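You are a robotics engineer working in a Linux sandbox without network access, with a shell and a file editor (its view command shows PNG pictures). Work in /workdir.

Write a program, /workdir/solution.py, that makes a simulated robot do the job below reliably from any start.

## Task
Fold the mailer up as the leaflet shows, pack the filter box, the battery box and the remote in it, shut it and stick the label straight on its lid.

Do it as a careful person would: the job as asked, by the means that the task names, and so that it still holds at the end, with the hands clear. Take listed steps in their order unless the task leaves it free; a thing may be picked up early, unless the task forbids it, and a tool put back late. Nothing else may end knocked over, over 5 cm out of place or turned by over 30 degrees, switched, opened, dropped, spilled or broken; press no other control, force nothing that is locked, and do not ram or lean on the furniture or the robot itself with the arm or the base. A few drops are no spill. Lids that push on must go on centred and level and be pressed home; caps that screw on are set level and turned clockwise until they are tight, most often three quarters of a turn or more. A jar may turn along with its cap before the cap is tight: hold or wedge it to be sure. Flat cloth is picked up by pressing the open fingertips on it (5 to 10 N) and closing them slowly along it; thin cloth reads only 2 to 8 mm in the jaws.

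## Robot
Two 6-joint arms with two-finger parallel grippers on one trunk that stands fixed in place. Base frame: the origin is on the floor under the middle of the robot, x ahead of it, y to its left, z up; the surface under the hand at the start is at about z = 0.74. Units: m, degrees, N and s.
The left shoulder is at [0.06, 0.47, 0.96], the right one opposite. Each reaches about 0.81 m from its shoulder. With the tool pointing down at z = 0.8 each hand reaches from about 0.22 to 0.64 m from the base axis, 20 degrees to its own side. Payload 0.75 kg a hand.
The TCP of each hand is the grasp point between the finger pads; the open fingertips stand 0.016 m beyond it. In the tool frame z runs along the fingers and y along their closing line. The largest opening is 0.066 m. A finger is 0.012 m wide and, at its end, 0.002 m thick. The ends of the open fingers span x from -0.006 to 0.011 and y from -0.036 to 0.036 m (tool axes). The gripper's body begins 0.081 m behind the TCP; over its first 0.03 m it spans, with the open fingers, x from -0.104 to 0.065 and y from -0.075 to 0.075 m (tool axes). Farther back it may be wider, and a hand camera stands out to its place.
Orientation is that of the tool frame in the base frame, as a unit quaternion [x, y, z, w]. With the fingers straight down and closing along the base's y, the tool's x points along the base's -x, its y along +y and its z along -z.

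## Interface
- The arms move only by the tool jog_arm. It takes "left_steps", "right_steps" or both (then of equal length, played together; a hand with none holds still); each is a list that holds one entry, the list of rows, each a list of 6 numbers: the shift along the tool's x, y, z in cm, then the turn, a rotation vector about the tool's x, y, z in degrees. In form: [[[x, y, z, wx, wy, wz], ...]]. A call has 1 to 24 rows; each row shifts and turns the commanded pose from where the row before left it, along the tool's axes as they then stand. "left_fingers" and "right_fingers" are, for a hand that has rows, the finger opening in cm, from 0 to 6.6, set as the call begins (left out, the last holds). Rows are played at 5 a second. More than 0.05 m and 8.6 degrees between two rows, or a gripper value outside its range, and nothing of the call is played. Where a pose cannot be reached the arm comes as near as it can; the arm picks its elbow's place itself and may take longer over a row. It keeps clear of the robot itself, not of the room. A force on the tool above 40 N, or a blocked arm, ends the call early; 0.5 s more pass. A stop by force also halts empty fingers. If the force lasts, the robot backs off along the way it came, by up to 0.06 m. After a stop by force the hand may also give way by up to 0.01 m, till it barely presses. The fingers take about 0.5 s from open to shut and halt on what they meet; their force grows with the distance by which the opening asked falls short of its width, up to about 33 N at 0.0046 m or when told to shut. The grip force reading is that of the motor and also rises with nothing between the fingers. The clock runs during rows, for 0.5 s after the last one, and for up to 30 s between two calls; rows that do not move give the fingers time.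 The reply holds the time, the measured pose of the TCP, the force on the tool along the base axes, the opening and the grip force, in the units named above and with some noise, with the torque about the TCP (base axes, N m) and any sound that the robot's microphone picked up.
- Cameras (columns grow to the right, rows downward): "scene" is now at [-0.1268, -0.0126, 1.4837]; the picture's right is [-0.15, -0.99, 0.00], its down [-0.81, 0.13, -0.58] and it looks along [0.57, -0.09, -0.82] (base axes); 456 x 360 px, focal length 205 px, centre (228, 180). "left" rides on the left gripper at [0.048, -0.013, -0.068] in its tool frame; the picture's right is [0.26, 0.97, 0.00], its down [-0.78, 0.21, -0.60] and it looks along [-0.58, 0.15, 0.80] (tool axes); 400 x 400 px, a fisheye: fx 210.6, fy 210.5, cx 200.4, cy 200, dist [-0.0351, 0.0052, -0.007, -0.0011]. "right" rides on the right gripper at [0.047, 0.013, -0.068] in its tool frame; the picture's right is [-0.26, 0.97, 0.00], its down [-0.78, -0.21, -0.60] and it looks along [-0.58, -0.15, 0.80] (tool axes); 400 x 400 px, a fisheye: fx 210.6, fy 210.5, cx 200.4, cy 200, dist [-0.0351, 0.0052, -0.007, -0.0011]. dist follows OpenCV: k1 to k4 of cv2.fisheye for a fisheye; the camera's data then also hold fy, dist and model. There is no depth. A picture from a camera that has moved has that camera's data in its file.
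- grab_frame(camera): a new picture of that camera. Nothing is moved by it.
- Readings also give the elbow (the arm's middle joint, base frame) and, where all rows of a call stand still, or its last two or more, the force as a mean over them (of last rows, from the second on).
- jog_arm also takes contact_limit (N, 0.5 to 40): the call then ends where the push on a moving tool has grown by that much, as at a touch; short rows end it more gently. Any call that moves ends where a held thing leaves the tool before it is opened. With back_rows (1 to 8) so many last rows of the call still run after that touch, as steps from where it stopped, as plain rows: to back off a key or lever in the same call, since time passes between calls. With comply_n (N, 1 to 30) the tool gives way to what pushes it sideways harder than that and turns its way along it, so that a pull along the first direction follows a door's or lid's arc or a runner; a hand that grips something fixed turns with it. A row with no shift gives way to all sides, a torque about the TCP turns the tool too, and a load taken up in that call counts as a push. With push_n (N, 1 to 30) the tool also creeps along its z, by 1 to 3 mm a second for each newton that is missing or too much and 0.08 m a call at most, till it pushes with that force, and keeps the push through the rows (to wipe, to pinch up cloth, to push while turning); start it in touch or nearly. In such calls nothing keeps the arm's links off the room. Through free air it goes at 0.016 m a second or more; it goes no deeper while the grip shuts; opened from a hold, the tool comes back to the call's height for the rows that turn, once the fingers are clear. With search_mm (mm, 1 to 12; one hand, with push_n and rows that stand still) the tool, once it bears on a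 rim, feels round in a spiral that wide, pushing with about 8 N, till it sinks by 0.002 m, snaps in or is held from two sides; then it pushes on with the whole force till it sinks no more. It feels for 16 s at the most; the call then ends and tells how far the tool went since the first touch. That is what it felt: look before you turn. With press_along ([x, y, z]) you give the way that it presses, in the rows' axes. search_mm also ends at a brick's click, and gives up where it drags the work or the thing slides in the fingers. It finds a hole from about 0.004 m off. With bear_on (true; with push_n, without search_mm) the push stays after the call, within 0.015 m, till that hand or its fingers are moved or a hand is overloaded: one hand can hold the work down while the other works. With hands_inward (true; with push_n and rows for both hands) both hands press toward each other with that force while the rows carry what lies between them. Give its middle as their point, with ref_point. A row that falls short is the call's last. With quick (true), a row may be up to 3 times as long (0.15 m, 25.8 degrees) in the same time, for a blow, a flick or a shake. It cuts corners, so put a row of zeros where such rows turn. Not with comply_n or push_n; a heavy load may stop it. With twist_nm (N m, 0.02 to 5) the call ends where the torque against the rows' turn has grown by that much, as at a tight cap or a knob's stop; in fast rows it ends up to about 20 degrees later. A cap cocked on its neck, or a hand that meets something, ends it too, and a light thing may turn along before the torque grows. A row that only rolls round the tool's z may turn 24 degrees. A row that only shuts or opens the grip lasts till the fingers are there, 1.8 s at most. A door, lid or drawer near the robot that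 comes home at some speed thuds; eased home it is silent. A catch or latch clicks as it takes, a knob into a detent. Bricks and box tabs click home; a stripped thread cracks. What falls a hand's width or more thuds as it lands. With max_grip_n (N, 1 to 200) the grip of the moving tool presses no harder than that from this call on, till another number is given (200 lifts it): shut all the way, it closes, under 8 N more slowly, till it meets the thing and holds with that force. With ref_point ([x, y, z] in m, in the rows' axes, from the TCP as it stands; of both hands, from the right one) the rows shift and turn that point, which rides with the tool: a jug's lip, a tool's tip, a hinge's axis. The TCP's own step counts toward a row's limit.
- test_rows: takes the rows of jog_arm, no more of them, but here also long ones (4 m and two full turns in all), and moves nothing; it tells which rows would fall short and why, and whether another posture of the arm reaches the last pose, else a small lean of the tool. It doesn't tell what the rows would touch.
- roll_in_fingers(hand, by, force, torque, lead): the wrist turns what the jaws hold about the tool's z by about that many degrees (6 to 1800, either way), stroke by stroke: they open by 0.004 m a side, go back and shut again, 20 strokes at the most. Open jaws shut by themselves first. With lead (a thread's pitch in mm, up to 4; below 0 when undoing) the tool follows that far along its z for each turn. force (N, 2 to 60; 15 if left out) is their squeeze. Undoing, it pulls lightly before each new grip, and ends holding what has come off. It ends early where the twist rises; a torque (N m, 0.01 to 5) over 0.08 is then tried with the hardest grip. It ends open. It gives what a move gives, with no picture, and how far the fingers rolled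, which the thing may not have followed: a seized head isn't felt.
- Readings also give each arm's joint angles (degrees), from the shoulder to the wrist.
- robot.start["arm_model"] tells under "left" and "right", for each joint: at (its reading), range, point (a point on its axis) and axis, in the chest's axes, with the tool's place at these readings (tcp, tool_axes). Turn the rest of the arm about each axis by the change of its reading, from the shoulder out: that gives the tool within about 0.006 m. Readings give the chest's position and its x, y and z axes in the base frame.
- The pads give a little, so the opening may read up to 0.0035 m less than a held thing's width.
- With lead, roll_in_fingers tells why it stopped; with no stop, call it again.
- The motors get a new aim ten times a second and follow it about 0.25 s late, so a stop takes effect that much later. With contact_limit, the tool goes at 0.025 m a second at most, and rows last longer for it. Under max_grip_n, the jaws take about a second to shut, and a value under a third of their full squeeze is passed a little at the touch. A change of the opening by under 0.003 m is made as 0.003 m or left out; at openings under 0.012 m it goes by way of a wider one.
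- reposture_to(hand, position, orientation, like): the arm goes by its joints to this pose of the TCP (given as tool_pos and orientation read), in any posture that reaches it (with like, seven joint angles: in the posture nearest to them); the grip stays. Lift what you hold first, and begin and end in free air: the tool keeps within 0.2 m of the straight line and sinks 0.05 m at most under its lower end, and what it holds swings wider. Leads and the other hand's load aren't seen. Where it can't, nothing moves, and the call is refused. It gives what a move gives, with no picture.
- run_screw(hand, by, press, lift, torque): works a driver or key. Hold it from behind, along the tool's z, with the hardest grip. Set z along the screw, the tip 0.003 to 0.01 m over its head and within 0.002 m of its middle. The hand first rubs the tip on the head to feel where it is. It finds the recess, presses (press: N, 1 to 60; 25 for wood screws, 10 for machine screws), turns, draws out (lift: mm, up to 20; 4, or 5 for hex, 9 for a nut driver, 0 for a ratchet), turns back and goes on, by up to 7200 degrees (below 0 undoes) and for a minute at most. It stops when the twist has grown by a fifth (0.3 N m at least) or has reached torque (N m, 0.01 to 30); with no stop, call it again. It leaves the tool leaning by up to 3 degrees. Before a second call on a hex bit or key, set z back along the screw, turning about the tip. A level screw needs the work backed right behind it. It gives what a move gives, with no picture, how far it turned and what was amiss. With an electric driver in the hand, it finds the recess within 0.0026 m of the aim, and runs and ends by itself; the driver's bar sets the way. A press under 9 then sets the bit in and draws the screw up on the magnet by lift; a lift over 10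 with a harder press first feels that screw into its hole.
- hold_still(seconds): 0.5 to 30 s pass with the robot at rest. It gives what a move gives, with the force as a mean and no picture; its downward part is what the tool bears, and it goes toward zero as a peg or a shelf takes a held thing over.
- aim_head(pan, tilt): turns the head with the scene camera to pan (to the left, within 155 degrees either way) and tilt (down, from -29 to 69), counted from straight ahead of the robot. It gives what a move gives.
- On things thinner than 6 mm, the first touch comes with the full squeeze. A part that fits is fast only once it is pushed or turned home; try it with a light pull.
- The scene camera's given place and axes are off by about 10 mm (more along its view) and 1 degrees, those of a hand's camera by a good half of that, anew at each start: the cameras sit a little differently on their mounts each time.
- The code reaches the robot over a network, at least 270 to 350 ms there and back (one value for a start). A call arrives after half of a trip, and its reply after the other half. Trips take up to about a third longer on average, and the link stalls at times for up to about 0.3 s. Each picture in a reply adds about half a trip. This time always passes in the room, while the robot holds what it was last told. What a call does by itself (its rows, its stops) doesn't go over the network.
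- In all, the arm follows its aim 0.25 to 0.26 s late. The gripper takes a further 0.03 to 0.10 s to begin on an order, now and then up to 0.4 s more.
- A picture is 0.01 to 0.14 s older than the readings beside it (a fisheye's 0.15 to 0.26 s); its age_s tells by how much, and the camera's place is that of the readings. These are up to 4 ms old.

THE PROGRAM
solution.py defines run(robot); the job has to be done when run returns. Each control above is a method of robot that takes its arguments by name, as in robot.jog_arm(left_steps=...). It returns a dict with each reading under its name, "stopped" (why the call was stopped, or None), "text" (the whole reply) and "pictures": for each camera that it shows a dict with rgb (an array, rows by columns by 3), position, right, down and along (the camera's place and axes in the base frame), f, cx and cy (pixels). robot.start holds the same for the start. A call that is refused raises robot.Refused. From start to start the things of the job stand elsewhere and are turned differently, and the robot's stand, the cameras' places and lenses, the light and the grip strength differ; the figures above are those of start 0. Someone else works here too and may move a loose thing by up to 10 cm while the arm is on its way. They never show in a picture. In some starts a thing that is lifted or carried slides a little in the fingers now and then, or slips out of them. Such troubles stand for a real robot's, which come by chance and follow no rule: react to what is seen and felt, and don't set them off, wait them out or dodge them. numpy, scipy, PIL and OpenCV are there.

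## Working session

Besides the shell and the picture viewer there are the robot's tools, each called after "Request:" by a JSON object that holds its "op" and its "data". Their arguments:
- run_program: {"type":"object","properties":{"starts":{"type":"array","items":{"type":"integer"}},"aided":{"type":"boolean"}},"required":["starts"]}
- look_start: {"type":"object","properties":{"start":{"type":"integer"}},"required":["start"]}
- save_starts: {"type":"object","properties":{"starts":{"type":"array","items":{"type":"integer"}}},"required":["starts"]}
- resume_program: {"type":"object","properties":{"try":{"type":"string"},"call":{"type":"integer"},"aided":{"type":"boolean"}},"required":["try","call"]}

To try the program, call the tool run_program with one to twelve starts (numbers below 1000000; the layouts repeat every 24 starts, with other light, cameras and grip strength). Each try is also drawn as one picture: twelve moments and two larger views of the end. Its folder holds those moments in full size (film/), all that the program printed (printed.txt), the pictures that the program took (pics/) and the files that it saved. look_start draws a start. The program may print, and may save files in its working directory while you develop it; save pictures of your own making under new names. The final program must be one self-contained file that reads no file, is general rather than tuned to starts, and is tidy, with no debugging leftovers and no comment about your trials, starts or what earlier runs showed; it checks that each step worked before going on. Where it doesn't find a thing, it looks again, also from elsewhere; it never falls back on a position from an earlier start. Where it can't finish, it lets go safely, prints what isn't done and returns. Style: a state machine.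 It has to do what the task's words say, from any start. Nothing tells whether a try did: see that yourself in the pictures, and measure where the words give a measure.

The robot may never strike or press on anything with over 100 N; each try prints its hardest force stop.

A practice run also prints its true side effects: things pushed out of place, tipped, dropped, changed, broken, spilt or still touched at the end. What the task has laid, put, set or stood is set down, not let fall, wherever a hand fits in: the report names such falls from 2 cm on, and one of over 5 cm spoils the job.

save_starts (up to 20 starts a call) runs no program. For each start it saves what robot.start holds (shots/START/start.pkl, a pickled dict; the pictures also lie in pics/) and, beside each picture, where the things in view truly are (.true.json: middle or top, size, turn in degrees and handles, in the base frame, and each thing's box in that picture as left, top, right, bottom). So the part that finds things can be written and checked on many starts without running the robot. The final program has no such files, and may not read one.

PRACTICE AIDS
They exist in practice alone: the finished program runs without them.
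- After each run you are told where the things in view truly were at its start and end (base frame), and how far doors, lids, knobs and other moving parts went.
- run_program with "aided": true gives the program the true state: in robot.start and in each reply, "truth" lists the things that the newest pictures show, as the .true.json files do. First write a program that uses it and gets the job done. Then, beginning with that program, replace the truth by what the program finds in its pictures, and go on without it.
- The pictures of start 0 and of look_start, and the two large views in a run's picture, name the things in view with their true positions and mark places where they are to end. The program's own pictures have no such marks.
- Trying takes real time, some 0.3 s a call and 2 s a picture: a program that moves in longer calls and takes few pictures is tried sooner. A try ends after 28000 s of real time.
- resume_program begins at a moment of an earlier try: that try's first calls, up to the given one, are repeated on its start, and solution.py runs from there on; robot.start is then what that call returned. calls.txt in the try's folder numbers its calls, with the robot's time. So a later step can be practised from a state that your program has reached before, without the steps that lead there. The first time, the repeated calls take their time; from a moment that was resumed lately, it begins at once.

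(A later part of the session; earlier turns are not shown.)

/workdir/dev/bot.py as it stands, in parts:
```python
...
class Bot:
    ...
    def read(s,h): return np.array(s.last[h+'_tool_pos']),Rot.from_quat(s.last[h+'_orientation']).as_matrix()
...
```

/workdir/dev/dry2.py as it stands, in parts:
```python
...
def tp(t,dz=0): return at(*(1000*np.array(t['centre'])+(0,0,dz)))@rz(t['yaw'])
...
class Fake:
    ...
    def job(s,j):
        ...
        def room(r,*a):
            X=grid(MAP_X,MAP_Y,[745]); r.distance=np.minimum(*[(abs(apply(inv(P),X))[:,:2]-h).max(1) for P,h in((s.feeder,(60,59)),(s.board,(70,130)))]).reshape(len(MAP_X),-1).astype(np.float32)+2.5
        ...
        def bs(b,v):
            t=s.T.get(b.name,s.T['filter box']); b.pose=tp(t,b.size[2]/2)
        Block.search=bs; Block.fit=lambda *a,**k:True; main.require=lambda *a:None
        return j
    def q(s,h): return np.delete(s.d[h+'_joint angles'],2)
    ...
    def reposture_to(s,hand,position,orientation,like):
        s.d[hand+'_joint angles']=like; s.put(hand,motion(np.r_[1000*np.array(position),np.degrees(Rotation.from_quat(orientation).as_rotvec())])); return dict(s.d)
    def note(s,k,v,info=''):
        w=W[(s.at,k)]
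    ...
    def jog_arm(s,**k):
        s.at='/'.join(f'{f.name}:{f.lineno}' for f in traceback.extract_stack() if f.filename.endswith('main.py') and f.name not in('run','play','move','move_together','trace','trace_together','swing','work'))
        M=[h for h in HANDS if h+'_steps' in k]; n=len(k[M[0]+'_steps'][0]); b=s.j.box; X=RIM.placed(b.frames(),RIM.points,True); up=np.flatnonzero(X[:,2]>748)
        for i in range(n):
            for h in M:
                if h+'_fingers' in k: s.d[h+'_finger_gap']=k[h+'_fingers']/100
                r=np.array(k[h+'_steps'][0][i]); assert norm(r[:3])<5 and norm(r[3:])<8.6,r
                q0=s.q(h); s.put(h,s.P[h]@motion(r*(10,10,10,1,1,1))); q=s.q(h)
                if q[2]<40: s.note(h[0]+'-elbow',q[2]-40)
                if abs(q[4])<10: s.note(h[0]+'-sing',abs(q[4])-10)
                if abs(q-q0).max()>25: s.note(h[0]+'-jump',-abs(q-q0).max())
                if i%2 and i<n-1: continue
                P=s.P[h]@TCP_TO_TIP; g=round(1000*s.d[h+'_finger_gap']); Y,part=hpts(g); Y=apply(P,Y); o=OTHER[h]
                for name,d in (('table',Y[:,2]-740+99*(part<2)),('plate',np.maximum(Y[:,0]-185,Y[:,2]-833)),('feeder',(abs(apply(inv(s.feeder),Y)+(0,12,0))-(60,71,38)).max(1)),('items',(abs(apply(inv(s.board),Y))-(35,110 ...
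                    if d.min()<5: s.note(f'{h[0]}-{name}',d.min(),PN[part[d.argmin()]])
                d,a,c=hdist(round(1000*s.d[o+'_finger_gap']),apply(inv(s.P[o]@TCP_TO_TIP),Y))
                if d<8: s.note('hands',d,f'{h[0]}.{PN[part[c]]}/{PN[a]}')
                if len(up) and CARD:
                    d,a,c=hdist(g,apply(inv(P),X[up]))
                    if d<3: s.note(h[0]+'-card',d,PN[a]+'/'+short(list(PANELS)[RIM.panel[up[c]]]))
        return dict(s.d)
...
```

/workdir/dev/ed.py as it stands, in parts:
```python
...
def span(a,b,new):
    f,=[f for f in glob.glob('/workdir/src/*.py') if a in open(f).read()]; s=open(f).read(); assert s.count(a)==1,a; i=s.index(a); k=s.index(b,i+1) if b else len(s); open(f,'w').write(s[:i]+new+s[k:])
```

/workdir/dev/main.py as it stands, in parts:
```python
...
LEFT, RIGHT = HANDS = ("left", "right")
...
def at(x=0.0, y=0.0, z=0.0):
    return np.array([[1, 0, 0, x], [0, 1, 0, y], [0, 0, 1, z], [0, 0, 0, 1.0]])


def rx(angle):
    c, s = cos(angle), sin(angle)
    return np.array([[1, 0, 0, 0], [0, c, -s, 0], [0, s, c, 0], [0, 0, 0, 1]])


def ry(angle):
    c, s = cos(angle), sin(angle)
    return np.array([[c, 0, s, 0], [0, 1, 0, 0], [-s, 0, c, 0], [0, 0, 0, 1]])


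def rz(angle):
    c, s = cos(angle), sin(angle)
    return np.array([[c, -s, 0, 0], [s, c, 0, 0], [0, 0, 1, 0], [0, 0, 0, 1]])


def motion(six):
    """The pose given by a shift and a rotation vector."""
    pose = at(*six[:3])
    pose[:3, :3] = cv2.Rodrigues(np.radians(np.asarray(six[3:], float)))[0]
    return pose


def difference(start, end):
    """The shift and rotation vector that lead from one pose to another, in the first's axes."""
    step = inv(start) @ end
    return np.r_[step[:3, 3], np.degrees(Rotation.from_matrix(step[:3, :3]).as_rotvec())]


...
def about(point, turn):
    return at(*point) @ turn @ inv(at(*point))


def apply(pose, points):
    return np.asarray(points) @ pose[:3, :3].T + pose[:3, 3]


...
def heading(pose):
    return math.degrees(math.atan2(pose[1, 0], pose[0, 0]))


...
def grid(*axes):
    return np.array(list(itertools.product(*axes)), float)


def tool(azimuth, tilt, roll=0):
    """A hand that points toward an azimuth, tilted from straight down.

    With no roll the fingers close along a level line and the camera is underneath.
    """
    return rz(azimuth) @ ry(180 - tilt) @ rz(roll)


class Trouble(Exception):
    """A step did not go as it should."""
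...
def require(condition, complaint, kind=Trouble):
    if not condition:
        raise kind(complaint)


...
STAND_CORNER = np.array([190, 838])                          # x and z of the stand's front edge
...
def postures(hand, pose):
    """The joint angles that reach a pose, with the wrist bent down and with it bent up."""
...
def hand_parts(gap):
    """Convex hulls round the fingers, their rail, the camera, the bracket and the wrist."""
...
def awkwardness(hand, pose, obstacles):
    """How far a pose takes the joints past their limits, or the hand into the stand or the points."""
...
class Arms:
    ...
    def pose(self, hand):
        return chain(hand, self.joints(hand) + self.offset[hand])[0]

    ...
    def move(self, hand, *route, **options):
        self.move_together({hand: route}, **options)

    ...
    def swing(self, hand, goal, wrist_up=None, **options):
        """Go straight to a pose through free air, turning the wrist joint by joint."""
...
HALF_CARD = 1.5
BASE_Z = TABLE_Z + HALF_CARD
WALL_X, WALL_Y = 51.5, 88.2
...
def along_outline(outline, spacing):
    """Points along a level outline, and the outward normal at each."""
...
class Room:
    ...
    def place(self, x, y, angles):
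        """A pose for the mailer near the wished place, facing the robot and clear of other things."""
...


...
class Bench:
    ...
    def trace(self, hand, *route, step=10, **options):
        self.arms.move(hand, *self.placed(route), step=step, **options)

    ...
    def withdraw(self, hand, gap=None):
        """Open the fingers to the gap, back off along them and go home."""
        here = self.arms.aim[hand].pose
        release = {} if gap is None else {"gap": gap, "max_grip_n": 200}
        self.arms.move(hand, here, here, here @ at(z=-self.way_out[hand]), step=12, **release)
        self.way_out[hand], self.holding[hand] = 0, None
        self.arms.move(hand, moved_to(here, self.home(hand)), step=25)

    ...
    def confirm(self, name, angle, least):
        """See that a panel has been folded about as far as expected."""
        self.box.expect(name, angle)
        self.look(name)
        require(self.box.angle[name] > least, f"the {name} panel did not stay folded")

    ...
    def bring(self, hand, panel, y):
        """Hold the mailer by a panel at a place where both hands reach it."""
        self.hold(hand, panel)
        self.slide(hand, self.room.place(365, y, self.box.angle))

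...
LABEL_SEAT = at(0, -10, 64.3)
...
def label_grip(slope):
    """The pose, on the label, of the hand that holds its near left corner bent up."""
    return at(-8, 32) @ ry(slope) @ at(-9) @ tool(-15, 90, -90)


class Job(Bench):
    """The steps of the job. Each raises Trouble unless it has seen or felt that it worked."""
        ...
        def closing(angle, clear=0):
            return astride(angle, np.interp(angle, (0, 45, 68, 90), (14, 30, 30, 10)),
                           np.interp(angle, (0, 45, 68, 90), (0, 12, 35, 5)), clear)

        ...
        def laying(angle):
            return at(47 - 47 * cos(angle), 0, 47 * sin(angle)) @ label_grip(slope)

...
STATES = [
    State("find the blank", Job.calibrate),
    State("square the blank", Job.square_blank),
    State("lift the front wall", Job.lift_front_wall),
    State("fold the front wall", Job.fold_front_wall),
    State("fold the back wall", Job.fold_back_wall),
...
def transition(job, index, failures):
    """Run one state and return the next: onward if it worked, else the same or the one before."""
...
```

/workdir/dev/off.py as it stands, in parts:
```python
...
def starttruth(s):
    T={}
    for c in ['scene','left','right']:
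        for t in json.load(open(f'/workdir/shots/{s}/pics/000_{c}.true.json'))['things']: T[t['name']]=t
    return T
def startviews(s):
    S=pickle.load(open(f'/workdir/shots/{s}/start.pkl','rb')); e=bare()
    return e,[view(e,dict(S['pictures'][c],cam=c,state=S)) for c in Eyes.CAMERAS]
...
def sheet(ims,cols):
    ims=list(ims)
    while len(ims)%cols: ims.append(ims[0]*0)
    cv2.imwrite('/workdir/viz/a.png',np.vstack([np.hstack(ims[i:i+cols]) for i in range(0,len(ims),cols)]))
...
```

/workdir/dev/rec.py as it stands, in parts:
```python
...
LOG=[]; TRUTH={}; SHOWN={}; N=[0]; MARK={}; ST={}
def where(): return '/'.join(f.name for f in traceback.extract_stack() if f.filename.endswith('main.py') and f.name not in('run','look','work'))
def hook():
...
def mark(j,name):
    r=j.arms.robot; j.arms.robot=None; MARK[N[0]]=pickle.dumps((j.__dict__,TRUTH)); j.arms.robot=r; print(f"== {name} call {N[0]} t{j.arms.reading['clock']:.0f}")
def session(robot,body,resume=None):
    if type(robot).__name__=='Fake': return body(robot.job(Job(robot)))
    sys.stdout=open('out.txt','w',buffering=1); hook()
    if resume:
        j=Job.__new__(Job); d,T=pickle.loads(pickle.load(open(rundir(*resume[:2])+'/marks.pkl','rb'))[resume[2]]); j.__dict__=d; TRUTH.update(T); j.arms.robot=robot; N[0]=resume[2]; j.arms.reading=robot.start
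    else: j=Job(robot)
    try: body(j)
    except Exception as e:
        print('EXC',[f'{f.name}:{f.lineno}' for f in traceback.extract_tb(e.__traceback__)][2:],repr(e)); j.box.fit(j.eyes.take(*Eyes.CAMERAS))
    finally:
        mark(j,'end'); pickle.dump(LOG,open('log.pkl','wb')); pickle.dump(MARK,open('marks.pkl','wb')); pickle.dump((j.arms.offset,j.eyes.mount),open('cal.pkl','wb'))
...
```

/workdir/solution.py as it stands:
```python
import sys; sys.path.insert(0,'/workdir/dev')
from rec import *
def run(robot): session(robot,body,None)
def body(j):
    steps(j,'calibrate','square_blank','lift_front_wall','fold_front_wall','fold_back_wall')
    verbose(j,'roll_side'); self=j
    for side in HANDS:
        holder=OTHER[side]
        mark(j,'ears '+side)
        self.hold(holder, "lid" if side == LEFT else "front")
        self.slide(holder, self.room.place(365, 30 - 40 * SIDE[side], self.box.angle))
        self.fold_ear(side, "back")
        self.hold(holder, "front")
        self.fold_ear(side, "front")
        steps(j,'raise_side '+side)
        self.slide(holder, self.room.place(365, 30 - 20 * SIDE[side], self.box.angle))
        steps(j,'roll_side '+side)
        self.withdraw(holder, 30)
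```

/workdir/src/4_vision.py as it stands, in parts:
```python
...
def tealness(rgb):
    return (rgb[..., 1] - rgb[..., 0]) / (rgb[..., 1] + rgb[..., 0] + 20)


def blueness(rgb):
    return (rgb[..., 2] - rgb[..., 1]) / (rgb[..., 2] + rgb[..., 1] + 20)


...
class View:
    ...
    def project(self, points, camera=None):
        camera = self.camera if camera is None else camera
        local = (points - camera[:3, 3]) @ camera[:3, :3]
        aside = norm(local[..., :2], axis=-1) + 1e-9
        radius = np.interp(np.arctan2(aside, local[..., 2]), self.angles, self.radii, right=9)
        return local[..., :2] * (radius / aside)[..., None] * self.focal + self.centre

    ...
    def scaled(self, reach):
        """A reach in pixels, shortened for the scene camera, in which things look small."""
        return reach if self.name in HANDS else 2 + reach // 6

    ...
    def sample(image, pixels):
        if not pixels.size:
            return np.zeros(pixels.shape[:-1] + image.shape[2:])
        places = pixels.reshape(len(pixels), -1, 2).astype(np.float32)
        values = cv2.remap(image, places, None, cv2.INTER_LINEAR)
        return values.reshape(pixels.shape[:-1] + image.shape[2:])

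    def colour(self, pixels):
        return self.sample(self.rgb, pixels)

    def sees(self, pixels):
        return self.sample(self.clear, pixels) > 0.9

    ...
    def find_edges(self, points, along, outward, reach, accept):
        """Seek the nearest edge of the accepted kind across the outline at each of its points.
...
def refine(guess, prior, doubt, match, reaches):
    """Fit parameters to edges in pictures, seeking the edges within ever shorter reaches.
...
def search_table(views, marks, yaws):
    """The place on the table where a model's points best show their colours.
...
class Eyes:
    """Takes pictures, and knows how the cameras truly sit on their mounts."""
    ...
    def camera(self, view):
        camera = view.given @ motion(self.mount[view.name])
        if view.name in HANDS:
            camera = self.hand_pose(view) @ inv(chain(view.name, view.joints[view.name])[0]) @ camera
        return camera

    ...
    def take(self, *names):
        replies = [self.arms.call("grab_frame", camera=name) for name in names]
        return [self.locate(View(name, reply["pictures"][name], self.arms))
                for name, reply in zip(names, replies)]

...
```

View /workdir/viz/a.png

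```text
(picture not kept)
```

```bash
cd /workdir; dev/ed <<'E'
sub('''    return np.array([feature(view.colour(p)) * view.sees(p) for view, p in zip(views, pixels)])''','''    return np.array([view.sample(feature(view.rgb).astype(np.float32), p) * view.sees(p)
                     for view, p in zip(views, pixels)])''')
span('''def looks_dark(rgb):''',None,'''def relative_light(rgb):
    """The brightness of each pixel as a share of that of the light things round it."""
    light = rgb.max(-1) + 1
    return light / cv2.morphologyEx(light, cv2.MORPH_CLOSE, np.ones((121, 121)))


def looks_dark(rgb):
    return (relative_light(rgb) < 0.55) & (tealness(rgb) < 0.12) & (blueness(rgb) > -0.2)


def looks_white(rgb):
    return (relative_light(rgb) > 0.6) & (rgb[..., 1] > 100) & (abs(tealness(rgb) + blueness(rgb)) < 0.085)


class Block:
    """A thing of one colour with the shape of a brick. Its pose lies in the middle of its top."""

    def __init__(self, name, size, top, looks_right):
        self.name, self.size, self.top, self.looks_right = name, np.array(size), top, looks_right
        outline = np.array([(-1, -1), (1, -1), (1, 1), (-1, 1)]) * self.size[:2] / 2
        self.rim, self.outward = along_outline(outline, 4)
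        self.inside = self.rim - 4 * self.outward
        self.around = self.rim + 12 * self.outward
        self.pose = None

    def patches(self, rgb):
        """Where a picture has the thing's colour, with print and glare filled in."""
        mask = self.looks_right(rgb).astype(np.uint8)
        contours, hierarchy = cv2.findContours(mask, cv2.RETR_CCOMP, cv2.CHAIN_APPROX_SIMPLE)
        for index, hole in enumerate(contours):
            parent = hierarchy[0, index, 3]
            if parent >= 0 and cv2.contourArea(hole) < min(0.8 * cv2.contourArea(contours[parent]), 6000):
                cv2.fillPoly(mask, [hole], 1)
        return mask.astype(np.float32)

    def marked(self, view):
        """The view with the thing's patches as a fourth colour."""
        view = copy.copy(view)
        view.rgb = np.dstack([view.rgb, self.patches(view.rgb)])
        return view

    def search(self, views):
        """Seek the thing all over the table, and tell whether it was found."""
        marks = [(self.patches, self.inside + (0, 0, self.top)),
                 (lambda rgb: 1 - 2 * self.patches(rgb), self.around + (0, 0, self.top))]
        rough = search_table(views, marks, range(-90, 90, 10)) @ at(z=self.top)
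        guess = max((rough, rough @ rz(90)), key=lambda pose: self.fit(views, pose))
        return self.fit(views, guess) > 0.45

    def match(self, view, pose, reach):
        """Pair the thing's outline in a marked view with the edges of its patch."""
        facing = dot(self.outward, apply(inv(pose), view.camera[:3, 3]) - self.rim) > 0
        points = self.rim - np.outer(facing, (0, 0, self.size[2]))
        outward = self.outward @ pose[:3, :3].T
        found, targets, across = view.find_edges(
            apply(pose, points), np.cross(pose[:3, 2], outward), outward, reach,
            lambda inside, outside: inside[..., 3] > outside[..., 3] + 0.4)
        return lambda trial: dot(view.project(apply(trial, points[found])) - targets, across)

    def fit(self, views, guess, height_doubt=0.3, tilt_doubt=0.1):
        """Fit the pose to the edges in the pictures. Returns how well it fits, from 0 to about 1."""
        views = [self.marked(view) for view in views]

        def match(x, reach):
            matches = [self.match(view, guess @ motion(x), view.scaled(reach)) for view in views]
            return lambda trial: np.concatenate([fit(guess @ motion(trial)) for fit in matches])

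        x, _, misfits = refine(np.zeros(6), 0, [10, 10, height_doubt, tilt_doubt, tilt_doubt, 10],
                               match, (20, 14, 8, 5, 4, 3))
        self.pose = guess @ motion(x)
        filled = max((view.colour(pixels)[:, 3] * view.sees(pixels)).mean()
                     for view in views for pixels in [view.project(apply(self.pose, self.inside))])
        return filled * min(np.exp(-(misfits / 2) ** 2).sum() / len(self.rim), 1)


''')
sub('''            require(thing.fit(self.eyes.take(LEFT), thing.pose) > 0.25, f"the {name} has been moved")''','''            require(thing.fit(self.eyes.take(LEFT), thing.pose, 3) > 0.25, f"the {name} has been moved")''')
E
dev/build; dev/py <<'E'
for s in range(24):
    e,V=startviews(s); T=starttruth(s); o=f'{s:2d}'
    for b,v in [(Block(n,seat.size,BOARD_Z+seat.size[2],seat.looks_right),V[1]) for n,seat in SEATS.items()]+[(Block("label", (70, 90, 0), FEEDER_Z, looks_white),V[2])]:
        n=b.name; ok=b.search([v]); q=b.fit([v],b.pose); t=T[n]
        o+=f" | {q:.2f} {norm(b.pose[:2,3]-1000*np.array(t['centre'][:2])):3.0f},{(heading(b.pose)-t['yaw']+(90 if n=='filter box' else 0))%180-90:3.0f}"
    print(o)
E
```

```text
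 0 | 0.87  21, -0 | 0.75  23, -2 | 0.66  19, -0 | 0.50   9,  2
 1 | 0.92  23,  2 | 0.90  21,  4 | 0.72  27,  2 | 0.91  26,  0
 2 | 0.86  22,  3 | 0.88  19,  2 | 0.50  30,  2 | 0.27  10,  1
 3 | 0.92  12, -0 | 0.96  15,  0 | 0.93   8,  0 | 0.97  16,  3
 4 | 0.96  11, -3 | 0.89  15, -2 | 0.80   9, -2 | 0.65  38,  1
 5 | 0.97  27, -4 | 0.91  24, -5 | 0.84  28, -3 | 0.53  30,  1
 6 | 0.90  22, -2 | 0.97  24,  0 | 0.45  23, -6 | 0.93   3,  1
 7 | 0.87  22,  2 | 0.74  23,  2 | 0.67  23,  2 | 0.81  27,  1
 8 | 0.73  19,  0 | 0.64  21, -1 | 0.51  15,  3 | 0.89  21, -3
 9 | 0.84   6, -3 | 0.88   7, -1 | 0.58   7, -3 | 0.75  19, -1
10 | 0.73  21,  6 | 0.81  15,  6 | 0.82  29,  5 | 0.01 464, 32
11 | 0.88   8, -3 | 0.94  12, -2 | 0.59   7, -4 | 0.54  33, -2
12 | 0.96  14, -3 | 0.78  15, -3 | 0.53  15, -5 | 0.70  22,  0
13 | 0.98  19, -6 | 0.96  17, -7 | 0.65  28, -8 | 0.97  30,  2
14 | 0.88  17,  1 | 0.97  17,  1 | 0.49 366, 21 | 0.95  18,  1
15 | 0.98   2,  2 | 0.96   5,  2 | 0.91   1,  1 | 0.73  31,  3
16 | 0.97  19, -3 | 0.99  15, -4 | 0.91  23, -2 | 0.55  44, -1
17 | 0.87   8, -4 | 0.93  12, -3 | 0.72   7, -5 | 0.35   5, -1
18 | 0.93   7,  1 | 0.90   5,  1 | 0.89  11,  0 | 0.87  27, -0
19 | 0.99  14,  2 | 0.98  16,  0 | 0.82  12,  2 | 0.52  16, -2
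20 | 0.86  16, -1 | 0.08  23,  7 | 0.76  15, -1 | 0.80  15, -1
21 | 0.94   8, -3 | 0.87   4, -3 | 0.38  10, -4 | 0.56  37, -2
22 | 0.80  21,  2 | 0.90  22,  3 | 0.77  22,  3 | 0.80  36, -5
23 | 0.96  23, -2 | 0.89  25, -1 | 0.71  21, -2 | 0.87  29, -4
```

```bash
cd /workdir; dev/ed <<'E'
sub('''(rgb[..., 1] > 100) & (abs''','''(rgb[..., 1] > 60) & (abs''')
span('''        for x, y in ((410, 330), (400, 170)''','''    def confirm(self''','''        views = []
        for x, y in ((440, 380), (370, 270), (430, 140), (330, 420), (300, 60)):
            self.arms.swing(hand, at(x, y * SIDE[hand], 1000) @ tool(0, 0), gap=OPEN, max_grip_n=200)
            views += self.eyes.take(hand)
            if len(views) > 1 and thing.search(views[-2:]):
                return
        raise Trouble(f"the {thing.name} was not found")

''')
sub('''        return filled * min(np.exp(-(misfits / 2) ** 2).sum() / len(self.rim), 1)''','''        return filled * np.exp(-(misfits / 2) ** 2).sum() / len(self.rim)''')
sub('''Returns how well it fits, from 0 to about 1."""''','''Returns up to 1 for each that shows it."""''')
E
dev/build; dev/py <<'E'
ims=[]
for s in (10,2,17,0,5):
    e,V=startviews(s); T=starttruth(s); v=V[2]; b=Block("label", (70, 90, 0), FEEDER_Z, looks_white); b.search([v]); print(s,b.fit([v],b.pose),b.pose[:2,3]-1000*np.array(T['label']['centre'][:2]))
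    c=v.project(1000*np.array([T['label']['centre']]))[0].astype(int).clip(50,350); sl=np.s_[c[1]-50:c[1]+50,c[0]-50:c[0]+50]
    ims.append(cv2.resize(np.vstack([v.rgb[sl][...,::-1],np.dstack([b.patches(v.rgb)[sl]*160+v.clear[sl]*90]*3)]).astype(np.uint8),(180,360)))
sheet(ims,5)
E
```

```text
10 0.05698369148536022 [-143.35  430.99]
2 0.08927792660725463 [-219.55   90.73]
17 0.12682297408892126 [-211.22  140.03]
0 0.5044951779349657 [-5.21 -7.89]
5 0.5374032414413624 [-16.49  24.98]
```

View /workdir/viz/a.png

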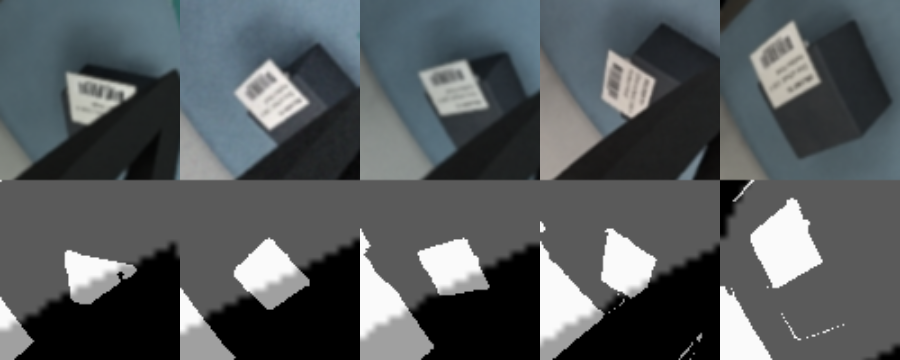

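```bash
cd /workdir; python - <<'E'
s=open('dev/dry2.py').read()
s=s.replace("""            t=s.T.get(b.name,s.T['filter box']); b.pose=tp(t,b.size[2]/2)
        Block.search=bs; Block.fit=lambda *a,**k:True; main.require=lambda *a:None
""","""            t=s.T.get(b.name,s.T['filter box']); b.pose=tp(t,b.size[2]/2)@rz(0 if b.name=='filter box' else 90); return True
        def bf(b,v,g,*a,**k): b.pose=g; return 1
        Block.search=bs; Block.fit=bf; main.require=lambda *a:None; Job.check_load=lambda *a:None; main.Eyes.take=lambda *a:[0]
""")
s=s.replace("""        return dict(s.d)
    def hold_still""","""        return dict(s.d,text='heard: click' if 'roll_side' in s.at and 'hold' in s.at and 'bring' not in s.at else '')
    def hold_still""")
s=s.replace("'swing','work'","'swing','call','transition'")
open('dev/dry2.py','w').write(s)
s=open('dev/rec.py').read()
s=s.replace("not in('run','look','work')","not in('run','look','transition','check_place','trace','move','move_together','play','bring')")
s+='''
def go(j,first='find',last='press the label',tries=2):
    idx=lambda w:[w in s.name for s in STATES].index(True)
    i=idx(first); F=Counter()
    while i<=idx(last) and F[i]<tries: mark(j,STATES[i].name); i=transition(j,i,F)
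def blockhook():
    fit=Block.fit
    def f(b,views,guess,*a,**k):
        q=fit(b,views,guess,*a,**k); t=TRUTH.get(b.name); LOG[-1].setdefault('blocks',[]).append((b.name,guess,b.pose))
        if t and '<lambda>' not in where():
            print(f"{len(LOG)-1} {where()} {b.name[:6]} q{q:.2f} e{(b.pose[:3,3]-1000*np.array(t['centre'])-(0,0,b.size[2]/2)).round().astype(int)} {(heading(b.pose)-t['yaw']+(90 if b.name=='filter box' else 0))%180-90:.0f} tilt{t['tilt']} moved{difference(guess,b.pose).round().astype(int)}")
        return q
    Block.fit=f
'''
s=s.replace("; hook()\n","; hook(); blockhook()\n")
open('dev/rec.py','w').write(s)
E
dev/mr <<'E'
go(j)
E
time python dev/dry2.py 'range(0,24)' | grep -v "^fold_front\|^fold_back\|^square\|^calib" | cut -c1-150
```

```text
Trying to pick up the filter box: the fingers missed the filter box.
Trying to pick up the filter box: the fingers missed the filter box.
Trying to pick up the filter box: the fingers missed the filter box.
Trying to pick up the filter box: the fingers missed the filter box.
Trying to pick up the filter box: the fingers missed the filter box.
Trying to pick up the filter box: the fingers missed the filter box.
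Trying to pick up the filter box: the fingers missed the filter box.
Trying to pick up the filter box: the fingers missed the filter box.
Trying to pick up the filter box: the fingers missed the filter box.
Trying to pick up the filter box: the fingers missed the filter box.
Trying to pick up the filter box: the fingers missed the filter box.
Trying to pick up the filter box: the fingers missed the filter box.
Trying to pick up the filter box: the fingers missed the filter box.
Trying to pick up the filter box: the fingers missed the filter box.
Trying to pick up the filter box: the fingers missed the filter box.
Trying to pick up the filter box: the fingers missed the filter box.
Trying to pick up the filter box: the fingers missed the filter box.
Trying to pick up the filter box: the fingers missed the filter box.
Trying to pick up the filter box: the fingers missed the filter box.
Trying to pick up the filter box: the fingers missed the filter box.
Trying to pick up the filter box: the fingers missed the filter box.
Trying to pick up the filter box: the fingers missed the filter box.
Trying to pick up the filter box: the fingers missed the filter box.
Trying to pick up the filter box: the fingers missed the filter box.
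Trying to pick up the filter box: the fingers missed the filter box.
Trying to pick up the filter box: the fingers missed the filter box.
Trying to pick up the filter box: the fingers missed the filter box.
Trying to pick up the filter box: the fingers missed the filter box.
Trying to pick up the filter box: the fingers missed the filter box.
Trying to pick up the filter box: the fingers missed the filter box.
Trying to pick up the filter box: the fingers missed the filter box.
Trying to pick up the filter box: the fingers missed the filter box.
Trying to pick up the filter box: the fingers missed the filter box.
Trying to pick up the filter box: the fingers missed the filter box.
Trying to pick up the filter box: the fingers missed the filter box.
Trying to pick up the filter box: the fingers missed the filter box.
Trying to pick up the filter box: the fingers missed the filter box.
Trying to pick up the filter box: the fingers missed the filter box.
Trying to pick up the filter box: the fingers missed the filter box.
Trying to pick up the filter box: the fingers missed the filter box.
Trying to pick up the filter box: the fingers missed the filter box.
Trying to pick up the filter box: the fingers missed the filter box.
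Trying to pick up the filter box: the fingers missed the filter box.
Trying to pick up the filter box: the fingers missed the filter box.
Trying to pick up the filter box: the fingers missed the filter box.
Trying to pick up the filter box: the fingers missed the filter box.
Trying to pick up the filter box: the fingers missed the filter box.
Trying to pick up the filter box: the fingers missed the filter box.
roll_side:1446 hands 2 r.rail/cam @6 x24
pick_up:1501 l-items -15 f+ @0 x24
pick_up:1502/fingers:382 l-items -13 f+ @0 x24
pick_up:1504/fingers:382 l-items -15 f+ @0 x24
stand_back:1127/withdraw:1114 l-items -13 f+ @0 x24
stand_back:1127/withdraw:1116 l-turned -5 [ 36.  -4. 118.   7.  53. 168.] @4 [4]
roll_side:1439 hands 0 r.rail/cam @6 x6
raise_side:1417 l-sing 0  @8 [8]
raise_side:1420/withdraw:1114 l-sing 0  @8 [8]
fold_ear:1393/sweep:1211/approach:1108 l-items 3 cam @21 [18, 21]
fold_ear:1393/sweep:1212 l-items 2 cam @21 [21]
real	1m31.528s
user	1m31.498s
sys	0m0.198s
```

```bash
cd /workdir; python - <<'E'
s=open('dev/dry2.py').read()
s=s.replace("k[h+'_fingers']/100\n","k[h+'_fingers']/100 or 0.053*('pick_up' in s.at and 'hold' not in s.at)\n")
s=s.replace("(35,110,21)).max(1))","(35,110,21)).max(1)+99*(part<2)*('pick' in s.at))")
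open('dev/dry2.py','w').write(s)
E
python dev/dry2.py 'range(0,24)' | grep -v "^fold_front\|^fold_back\|^square\|^calib\|^roll\|^raise\|^fold_ear" | sort -u | cut -c1-150 | head -60
```

```text
lay_label:1616 r-elbow -12  @0 x23
lay_label:1617 r-elbow -11  @2 x23
lay_label:1625 r-elbow -3  @0 x22
lay_label:1627 hands 4 l.rail/rail @8 x24
lay_label:1628 hands 5 l.rail/rail @8 x24
lay_label:1629 r-elbow -3  @0 x22
lay_label:1631 r-elbow -3  @0 x22
lay_label:1633/withdraw:1114 r-elbow -3  @0 x22
lay_label:1633/withdraw:1116 r-elbow -3  @0 x22
lay_label:1633/withdraw:1116 r-turned -6 [ 81.  62.  38. -45.  97.   1.] @0 x22
peel_label:1601 r-feeder -4 f+ @0 x24
peel_label:1601 r-plate 4 rail @4 [4, 5]
peel_label:1602 r-feeder 5 f+ @3 x13
peel_label:1604 r-sing -10  @23 x15
peel_label:1604 r-turned -4 [  15.   -6.  152. -125.   -8.   26.] @0 [0]
peel_label:1605 r-sing -1  @16 [2, 9, 16]
peel_label:1605 r-turned -23 [  21.  -38.  149. -168.  -32.   82.] @9 x7
pick_up:1498 l-sing -3  @18 [1, 18]
pick_up:1501 l-plate 1 brk @18 [13, 18]
pick_up:1501 l-sing -5  @1 [1, 10, 16, 18]
pick_up:1502/fingers:382 l-plate 0 brk @13 [13, 18]
pick_up:1502/fingers:382 l-sing -5  @1 [1, 10, 16]
pick_up:1507 l-sing -5  @1 [1, 10, 16, 18]
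pick_up:1507 l-turned -3 [ 16.  -4. 152.  70.  10.  93.] @18 [18]
shut_lid:1580 r-sing -1  @8 [8]
```

```bash
cd /workdir; dev/ed <<'E'
sub('''STAND_CORNER = np.array([190, 838])                          # x and z of the stand's front edge''','''STAND_CORNER = np.array([200, 845])                          # x and z just clear of the stand's edge''')
sub('''    excesses = [*(JOINT_MIN - q), *(q - JOINT_MAX), (STAND_CORNER - corners[:, ::2]).min(axis=1).max(),
''','''    excesses = [*(JOINT_MIN - q), *(q - JOINT_MAX), 12 - q[4],
                (STAND_CORNER - corners[:, ::2]).min(axis=1).max(),
''')
span('''def label_grip(slope):''','''class Job(Bench):''','''def label_grip(corner, slope=55, peel=0):
    """The pose, on the label, of the hand that holds a near corner (1 left, -1 right) bent up."""
    return (about((0, 15 * corner, 0), rx(peel * corner)) @ at(-8, 32 * corner) @ ry(slope) @ at(-9)
            @ tool(-15 * corner, 90, -90))


''')
E
dev/build; dev/py <<'E'
for s in range(24):
    t=starttruth(s)['label']; P=at(*1000*np.array(t['centre']))@rz(t['yaw']+90); o=f"{s:2d} {P[:2,3]} {heading(P):3.0f}"
    for c in (1,-1):
        Q=np.array([postures(RIGHT,P@label_grip(c,55,p))[0] for p in (0,7,14,20)]); Y=np.vstack([apply(P@label_grip(c,55,p)@at(z=-40),h.points) for h in hand_parts(30) for p in (0,20)])
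        o+=f" | q3 {Q[:,2].max():3.0f} q4 {Q[0,3]:4.0f} {Q[-1,3]:4.0f} q5 {Q[:,4].min():3.0f} q6 {Q[0,5]:4.0f} {Q[-1,5]:4.0f} y{Y[:,1].min():4.0f}"
    print(o)
E
```

```text
 0 [ 371. -388.]  36 | q3 158 q4 -138   84 q5   7 q6   41  173 y-500 | q3 149 q4   64   79 q5  20 q6  161  147 y-600
 1 [ 379. -392.]  27 | q3 155 q4 -112   95 q5   4 q6   27  173 y-480 | q3 150 q4   71   87 q5  13 q6  163  148 y-590
 2 [ 389. -322.]  14 | q3 144 q4  -73  -81 q5  11 q6   13   21 y-385 | q3 148 q4  104  -91 q5   2 q6  161   -1 y-491
 3 [ 335. -422.]  -2 | q3 159 q4  -72  -89 q5  15 q6   24   37 y-460 | q3 163 q4  107 -101 q5   4 q6  152   13 y-553
 4 [ 300. -369.]  -8 | q3 155 q4  -55  -70 q5  30 q6   27   43 y-398 | q3 171 q4 -171  -73 q5  12 q6  104   16 y-491
 5 [ 306. -354.]   0 | q3 155 q4  -60  -75 q5  25 q6   25   40 y-395 | q3 168 q4  154  -79 q5   8 q6  128   13 y-488
 6 [ 323. -501.]  10 | q3 167 q4 -114   90 q5   6 q6   32  172 y-558 | q3 160 q4   67   84 q5  19 q6  155  141 y-659
 7 [ 373. -392.]  -1 | q3 150 q4  -69  -84 q5  15 q6   18   31 y-431 | q3 156 q4  118  -93 q5   5 q6  150    8 y-524
 8 [ 322. -478.]   9 | q3 166 q4 -100  104 q5   4 q6   28  168 y-533 | q3 163 q4   72   92 q5  14 q6  155  142 y-633
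 9 [ 328. -378.]  18 | q3 160 q4  -84 -120 q5   5 q6   24   51 y-449 | q3 161 q4   88  155 q5   4 q6  156   99 y-557
10 [ 375. -331.] -32 | q3 128 q4  -42  -52 q5  43 q6   22   40 y-325 | q3 150 q4  -88  -53 q5  27 q6   60   19 y-407
11 [ 311. -388.]  34 | q3 167 q4 -112   92 q5   5 q6   31  172 y-495 | q3 161 q4   67   85 q5  18 q6  154  142 y-597
12 [ 323. -321.]  15 | q3 154 q4  -70  -86 q5  16 q6   21   34 y-386 | q3 160 q4  116  -95 q5   5 q6  150   11 y-492
13 [ 340. -462.] -16 | q3 157 q4  -66  -82 q5  19 q6   24   37 y-480 | q3 165 q4  123  -90 q5   8 q6  146   11 y-570
14 [ 325. -332.] -17 | q3 142 q4  -47  -60 q5  37 q6   24   42 y-348 | q3 162 q4 -112  -62 q5  21 q6   70   19 y-438
15 [ 318. -374.]   9 | q3 159 q4  -72  -90 q5  15 q6   24   37 y-429 | q3 164 q4  106 -102 q5   4 q6  152   13 y-529
16 [ 335. -388.]  10 | q3 159 q4  -78  -99 q5  10 q6   23   38 y-445 | q3 161 q4   97 -125 q5   5 q6  155   28 y-546
17 [ 379. -434.]  -4 | q3 151 q4  -74  -90 q5  12 q6   19   32 y-469 | q3 155 q4  107 -103 q5   3 q6  155   11 y-562
18 [ 317. -408.]   7 | q3 163 q4  -76  -97 q5  11 q6   26   37 y-460 | q3 165 q4   94 -124 q5   5 q6  154   26 y-558
19 [ 388. -356.]  -6 | q3 141 q4  -60  -71 q5  23 q6   15   29 y-388 | q3 154 q4  161  -77 q5   7 q6  125    5 y-481
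20 [ 359. -431.] -18 | q3 150 q4  -60  -74 q5  24 q6   22   36 y-446 | q3 163 q4  160  -80 q5   9 q6  124   11 y-535
21 [ 323. -404.] -35 | q3 145 q4  -45  -57 q5  40 q6   28   47 y-397 | q3 166 q4  -98  -58 q5  26 q6   67   24 y-474
22 [ 338. -363.] -18 | q3 145 q4  -51  -64 q5  33 q6   24   41 y-378 | q3 163 q4 -129  -67 q5  17 q6   78   17 y-467
23 [ 402. -360.]  37 | q3 150 q4 -129   81 q5   5 q6   33  180 y-475 | q3 142 q4   65   76 q5  17 q6  167  155 y-573
```

```bash
cd /workdir; dev/ed <<'E'
span('''def label_grip(corner''','''class Job(Bench):''','''def label_grip(slope, peel=0):
    """The pose, on the label, of the hand that holds its near left corner bent up."""
    return about((0, 15, 0), rx(peel)) @ at(-8, 32) @ ry(slope) @ at(-9) @ tool(-25, 90, -90)


''')
sub('''        peeled = about((0, 15, 0), rx(25)) @ grip
        self.arms.move(RIGHT, *[label.pose @ at(z=z) @ peeled for z in (2, 35)], step=2)
        self.arms.move(RIGHT, label.pose @ at(z=110) @ peeled, label.pose @ at(z=130) @ grip, step=8)
''','''        peeling = ((1, 70, 0), (2, 73, 12), (2, 75, 24), (35, 75, 24))
        self.arms.move(RIGHT, *[label.pose @ at(z=z) @ label_grip(*turns) for z, *turns in peeling], step=2)
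        self.arms.move(RIGHT, label.pose @ at(30, 0, 110) @ label_grip(70), step=6)
''')
sub('''    def bring(self, hand, panel, y):''','''    def bring(self, hand, panel, y, yaw=0):''')
sub('''self.room.place(365, y, self.box.angle))''','''self.room.place(365, y, self.box.angle) @ rz(yaw))''')
sub('''self.bring(LEFT, "lid", 20)''','''self.bring(LEFT, "lid", 0, 15)''',2)
sub('''LABEL_SEAT @ at(z=60) @ laying(slope))''','''LABEL_SEAT @ at(0, -40, 50) @ laying(slope))''')
sub('''tool(0, 18, 180)''','''tool(0, 16, 180)''')
E
dev/mr <<'E'
go(j)
E
python dev/dry2.py 'range(0,24)' | grep -v "^fold_front\|^fold_back\|^square\|^calib\|^raise\|^fold_ear" | sort -u | cut -c1-150 | head -40;  python dev/dry2.py '[2,8,13]' c | grep "card" | grep "^pick\|^pack\|^roll\|^stand\|^peel" | sort -u | cut -c1-150 | head -40
```

```text
fold_tuck:1546/sweep:1212/approach:1106 r-elbow -3  @0 x23
fold_tuck:1546/sweep:1212/approach:1109 r-elbow -3  @0 x23
fold_tuck:1546/sweep:1213 r-elbow -3  @0 x23
lay_label:1628 hands -13 l.rail/rail @0 x24
lay_label:1629 hands -11 l.rail/rail @0 x24
lay_label:1630 hands 7 r.f-/rail @0 x24
lay_label:1632 hands 7 r.f-/rail @0 x24
lay_label:1634/withdraw:1115 r-plate 0 rail @8 x24
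pack:1524 l-elbow -3  @10 [10]
peel_label:1602 r-feeder -5 f+ @6 x24
peel_label:1602 r-plate -4 rail @5 x10
peel_label:1603 r-feeder 4 f+ @1 x20
pick_up:1497 l-elbow -11  @10 [10]
pick_up:1499 l-elbow -11  @10 [10]
pick_up:1499 l-turned -16 [ 13.  51.  38.  18. 120.   9.] @10 [10]
pick_up:1502 l-plate 4 brk @13 [13]
pick_up:1503/fingers:383 l-plate 0 brk @13 [13]
pick_up:1508 l-elbow -3  @10 [10]
roll_side:1440 hands 1 r.rail/cam @6 x6
roll_side:1447 hands 1 r.rail/cam @9 x24
shut_lid:1581 r-sing -9  @0 x24
pack:1532 l-card 1 f+/rt @2 [2, 8, 13]
pack:1534/fingers:383 l-card -1 f-/li @2 [2, 8, 13]
pack:1536 l-card 1 f+/rt @2 [2, 8, 13]
pick_up:1485/bring:1185/hold:1166/pinch:1149/fingers:383 l-card -2 f+/front @2 [2]
pick_up:1485/bring:1185/hold:1170 l-card -2 f+/front @2 [2]
pick_up:1485/bring:1186/slide:1178 l-card -4 f+/front @2 [2]
pick_up:1485/bring:1186/slide:1180 l-card -2 f+/front @2 [2]
pick_up:1499 l-card -4 rail/lw @8 [8]
pick_up:1502 l-card -5 rail/lw @8 [8]
pick_up:1503/fingers:383 l-card -6 rail/lw @8 [8]
pick_up:1508 l-card -6 rail/lw @8 [8]
roll_side:1437/bring:1185/hold:1166/pinch:1149/fingers:383 r-card -3 f+/rw @2 [2, 8, 13]
roll_side:1437/bring:1185/hold:1170 r-card -2 f+/rw @2 [2, 8, 13]
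roll_side:1437/bring:1186/slide:1178 l-card -4 f+/front @2 [2]
roll_side:1437/bring:1186/slide:1178 r-card -4 f+/rw @2 [2, 8, 13]
roll_side:1437/bring:1186/slide:1180 l-card -2 f+/front @2 [2]
roll_side:1437/bring:1186/slide:1180 r-card -6 f+/rw @2 [2, 8, 13]
roll_side:1440 l-card -6 f-/li @2 [2, 8, 13]
roll_side:1440 r-card -8 f+/ri @8 [2, 8, 13]
roll_side:1447 l-card -12 f+/li @2 [2, 8, 13]
roll_side:1447 r-card -12 f-/ri @2 [2, 8, 13]
roll_side:1448/fingers:383 l-card -12 f+/li @2 [2, 8, 13]
roll_side:1448/fingers:383 r-card -12 f-/ri @2 [2, 8, 13]
roll_side:1454 l-card -5 f-/lt @8 [2, 8, 13]
roll_side:1454 r-card -5 f+/rt @2 [2, 8, 13]
roll_side:1456/fingers:383 l-card -4 f-/lo @2 [2, 8, 13]
roll_side:1456/fingers:383 r-card -4 f+/ro @2 [2, 8, 13]
roll_side:1457/hold:1166/pinch:1149/fingers:383 l-card -3 f-/lw @2 [2, 8, 13]
roll_side:1457/hold:1166/pinch:1149/fingers:383 r-card -3 f-/front @2 [2, 8, 13]
roll_side:1457/hold:1170 l-card -2 f-/lw @2 [2, 8, 13]
roll_side:1457/hold:1170 r-card -2 f-/front @2 [2, 8, 13]
roll_side:1458/fingers:383 l-card -7 f-/lt @2 [2, 8, 13]
roll_side:1458/fingers:383 r-card -7 f+/ro @8 [2, 8, 13]
roll_side:1459 l-card -7 f-/lt @8 [2, 8, 13]
roll_side:1459 r-card -7 f+/ro @13 [2, 8, 13]
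roll_side:1460/fingers:383 l-card -9 f-/lo @8 [2, 8, 13]
roll_side:1460/fingers:383 r-card -9 f+/ro @13 [2, 8, 13]
roll_side:1464/withdraw:1115 l-card 0 f-/lt @8 [2, 8, 13]
roll_side:1464/withdraw:1115 r-card 0 f+/rt @2 [2, 8, 13]
```

```bash
cd /workdir; cat >> dev/off.py <<'E'
@lru_cache(None)
def hpts(g):
    out=[]
    for H in hand_parts(g):
        V=H.points; E={tuple(sorted((s[i],s[i-1]))) for s in H.simplices for i in range(3)}
        out.append(np.vstack([np.linspace(V[a],V[b],int(norm(V[a]-V[b])/25)+2) for a,b in E]))
    return np.vstack(out),np.repeat(range(6),[len(o) for o in out])
PN=['f+','f-','rail','cam','brk','wrist']
def hdist(g,Y):
    d=np.array([(Y@H.equations[:,:3].T+H.equations[:,3]).max(1) for H in hand_parts(g)]); i,k=np.unravel_index(d.argmin(),d.shape); return d[i,k],i,k
def hh(A,ga,B,gb): return min(hdist(ga,apply(inv(A)@B,hpts(gb)[0]))[0],hdist(gb,apply(inv(B)@A,hpts(ga)[0]))[0])
E
dev/py <<'E'
B=at(378,0,BASE_Z)@rz(15); L=B@at(15,85,65)@tool(-90,35,-90)
for tilt in (10,18,28,42,50):
  for roll in (0,180):
    def astride(angle, back, lean):
        return B@at(*apply(at(WALL_X, 15, 62.8) @ ry(-angle), (HALF_CARD, 0, 99.5 - back))) @ ry(-lean) @ tool(90, tilt) @ at(6, 18)@rz(roll)
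    P=[astride(a,np.interp(a,(0,45,68,90),(14,30,30,10)),np.interp(a,(0,45,68,90),(0,12,35,5))) for a in (0,20,45,56,62,68,75,82,90)]; Q=np.array([postures(RIGHT,p)[0] for p in P])
    print(tilt,roll,Q.min(0)[2:].round(),Q.max(0)[2:].round(),round(min(hh(L,0,p,36) for p in P)))
R=B@LABEL_SEAT@label_grip(45); print(postures(RIGHT,R)[0])
res=[]
for az,t,roll in grid(range(-180,-89,15),(25,35,45,55),(0,-90)):
    P=B@LABEL_SEAT@at(22,28,1)@tool(az,t,roll); q=postures(LEFT,P)[0]; res.append((round(hh(P,0,R,8)),round(hh(at(30,30,70)@P,66,at(14,0,53)@R,8)),az,t,roll,q[2:].round()))
for r in [r for r in res if r[0]>14 and r[5][0]>48][:14]: print(*r)
E
```

```text
10 0 [ 32. -45.  28. -53.] [96.  8. 87. -6.] 19
10 180 [ 36. -46.  27. 126.] [ 97.   8.  86. 175.] 25
18 0 [ 46. -47.  16. -59.] [102.  15.  76.  -5.] 25
18 180 [ 48. -49.  15. 120.] [103.  15.  75. 176.] 33
28 0 [ 58. -68.   1. -79.] [107.  34.  66.  13.] 37
28 180 [  60. -139.    0.  -97.] [107.  34.  65. 112.] 47
42 0 [  69.   45.   19. -159.] [110. 127.  57. 172.] 51
42 180 [70. 45. 20. -8.] [111. 127.  57.  95.] 57
50 0 [  74.   57.   30. -169.] [111. 124.  56. 172.] 57
50 180 [75. 57. 31. -8.] [111. 124.  56.  84.] 57
[ 75.4   57.86  55.62 -51.56  77.95  -2.26]
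18 25 -150.0 25.0 -90.0 [57. 26. 73. -9.]
22 39 -150.0 35.0 0.0 [  59.   36.   75. -106.]
21 25 -150.0 35.0 -90.0 [ 57.  36.  76. -16.]
23 40 -150.0 45.0 0.0 [  57.   46.   79. -112.]
21 31 -150.0 45.0 -90.0 [ 56.  46.  79. -21.]
23 40 -150.0 55.0 0.0 [  55.   54.   83. -116.]
21 37 -150.0 55.0 -90.0 [ 54.  54.  84. -26.]
15 30 -135.0 35.0 0.0 [ 72.  40.  61. -99.]
19 33 -135.0 35.0 -90.0 [71. 40. 62. -9.]
23 33 -135.0 45.0 0.0 [  74.   52.   63. -109.]
23 34 -135.0 45.0 -90.0 [ 73.  51.  64. -19.]
23 33 -135.0 55.0 0.0 [  74.   62.   67. -118.]
23 41 -135.0 55.0 -90.0 [ 73.  62.  68. -28.]
16 24 -120.0 45.0 0.0 [  86.   59.   49. -106.]
```

```bash
cd /workdir; dev/ed <<'E'
sub('''at(WALL_X, 15, 62.8)''','''at(WALL_X, 5, 62.8)''')
sub('''tool(90, 28) @ at(6, gap / 2)''','''tool(90, 17) @ at(6, gap / 2)''')
sub('''at(z=14) @ closing(start, 8), 50, gap)''','''at(z=14) @ closing(start, 8), 30, gap)''')
sub('''LABEL_SEAT @ at(22, 30, 1) @ tool(-110, 40)''','''LABEL_SEAT @ at(22, 29, 1) @ tool(-138, 42)''')
sub('''at(x, y, 1) @ tool(-110, 40)''','''at(x, y, 1) @ tool(-115, 42)''')
sub('''"tuck", -10, tool(90, 35, 180), 42, 22, 60, 10, 60, 14)''','''"tuck", -25, tool(90, 35, 180), 42, 22, 60, 10, 55, 14)''')
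sub('''grip = label_grip(55)''','''grip = label_grip(60)''')
sub('''        self.way_out = dict.fromkeys(HANDS, 50)
        self.withdraw(RIGHT)
''','''        self.trace(RIGHT, seat @ at(-28, -20, 70) @ laying(0))
        self.withdraw(RIGHT)
''')
sub('''at(-87, 35 * s)''','''at(-87, 41 * s)''')
sub('''            return awkwardness(LEFT, pose, card) + 0.5 * abs(turns[1]) - pose[0, 0]''','''            return (sum(awkwardness(LEFT, at(z=z) @ pose, card) for z in (0, 160))
                    + 0.5 * abs(turns[1]) - pose[0, 0])''')
sub('''at(z=200) @ thing.pose''','''at(z=160) @ thing.pose''')
sub('''at(z=170) @ thing.pose''','''at(z=160) @ thing.pose''')
sub('''(STAND_CORNER - corners[:, ::2]).min(axis=1).max(),''','''3 * (STAND_CORNER - corners[:, ::2]).min(axis=1).max(),''')
E
dev/mr <<'E'
go(j)
E
python dev/dry2.py 'range(0,24)' | grep -v "^fold_front\|^fold_back\|^square\|^calib" | sort -u | cut -c1-150 | head -40; python dev/dry2.py '[2]' c | grep "card" | grep "approach\|withdraw\|find\|watch" | grep "^fold_t\|^fold_w\|^shut\|^lay\|^pi\|^pa" | sort -u | cut -c1-150 | head
```

```text
fold_ear:1394/sweep:1212/approach:1109 l-items 3 cam @21 [18, 21]
fold_ear:1394/sweep:1213 l-items 2 cam @21 [21]
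fold_tuck:1547/sweep:1212/approach:1106 r-elbow -1  @0 x23
fold_tuck:1547/sweep:1212/approach:1109 r-elbow -2  @0 x23
pack:1525 l-elbow -1  @10 [10]
peel_label:1603 r-feeder -3 f+ @1 x24
peel_label:1604 r-feeder 4 f+ @2 x18
pick_up:1498 l-elbow -1  @10 [10]
pick_up:1500 l-elbow -1  @10 [10]
pick_up:1500 l-sing -3  @18 [18]
pick_up:1503 l-plate 1 brk @18 [13, 18]
pick_up:1503 l-sing -3  @18 [18]
pick_up:1504/fingers:383 l-plate 0 brk @13 [13, 18]
pick_up:1509 l-elbow -1  @10 [10]
pick_up:1509 l-sing -2  @18 [18]
pick_up:1509 l-turned -3 [ 15.  -4. 152.  67.  11.  96.] @18 [18]
raise_side:1418 l-sing 0  @8 [8]
raise_side:1421/withdraw:1115 l-sing 0  @8 [8]
roll_side:1440 hands 5 r.rail/cam @9 x6
roll_side:1447 hands 6 r.rail/cam @8 x6
fold_wings:1557/withdraw:1115 l-card -2 f-/tuck @2 [2]
shut_lid:1587/stand_back:1128/withdraw:1115 l-card 0 f-/lo @2 [2]
```

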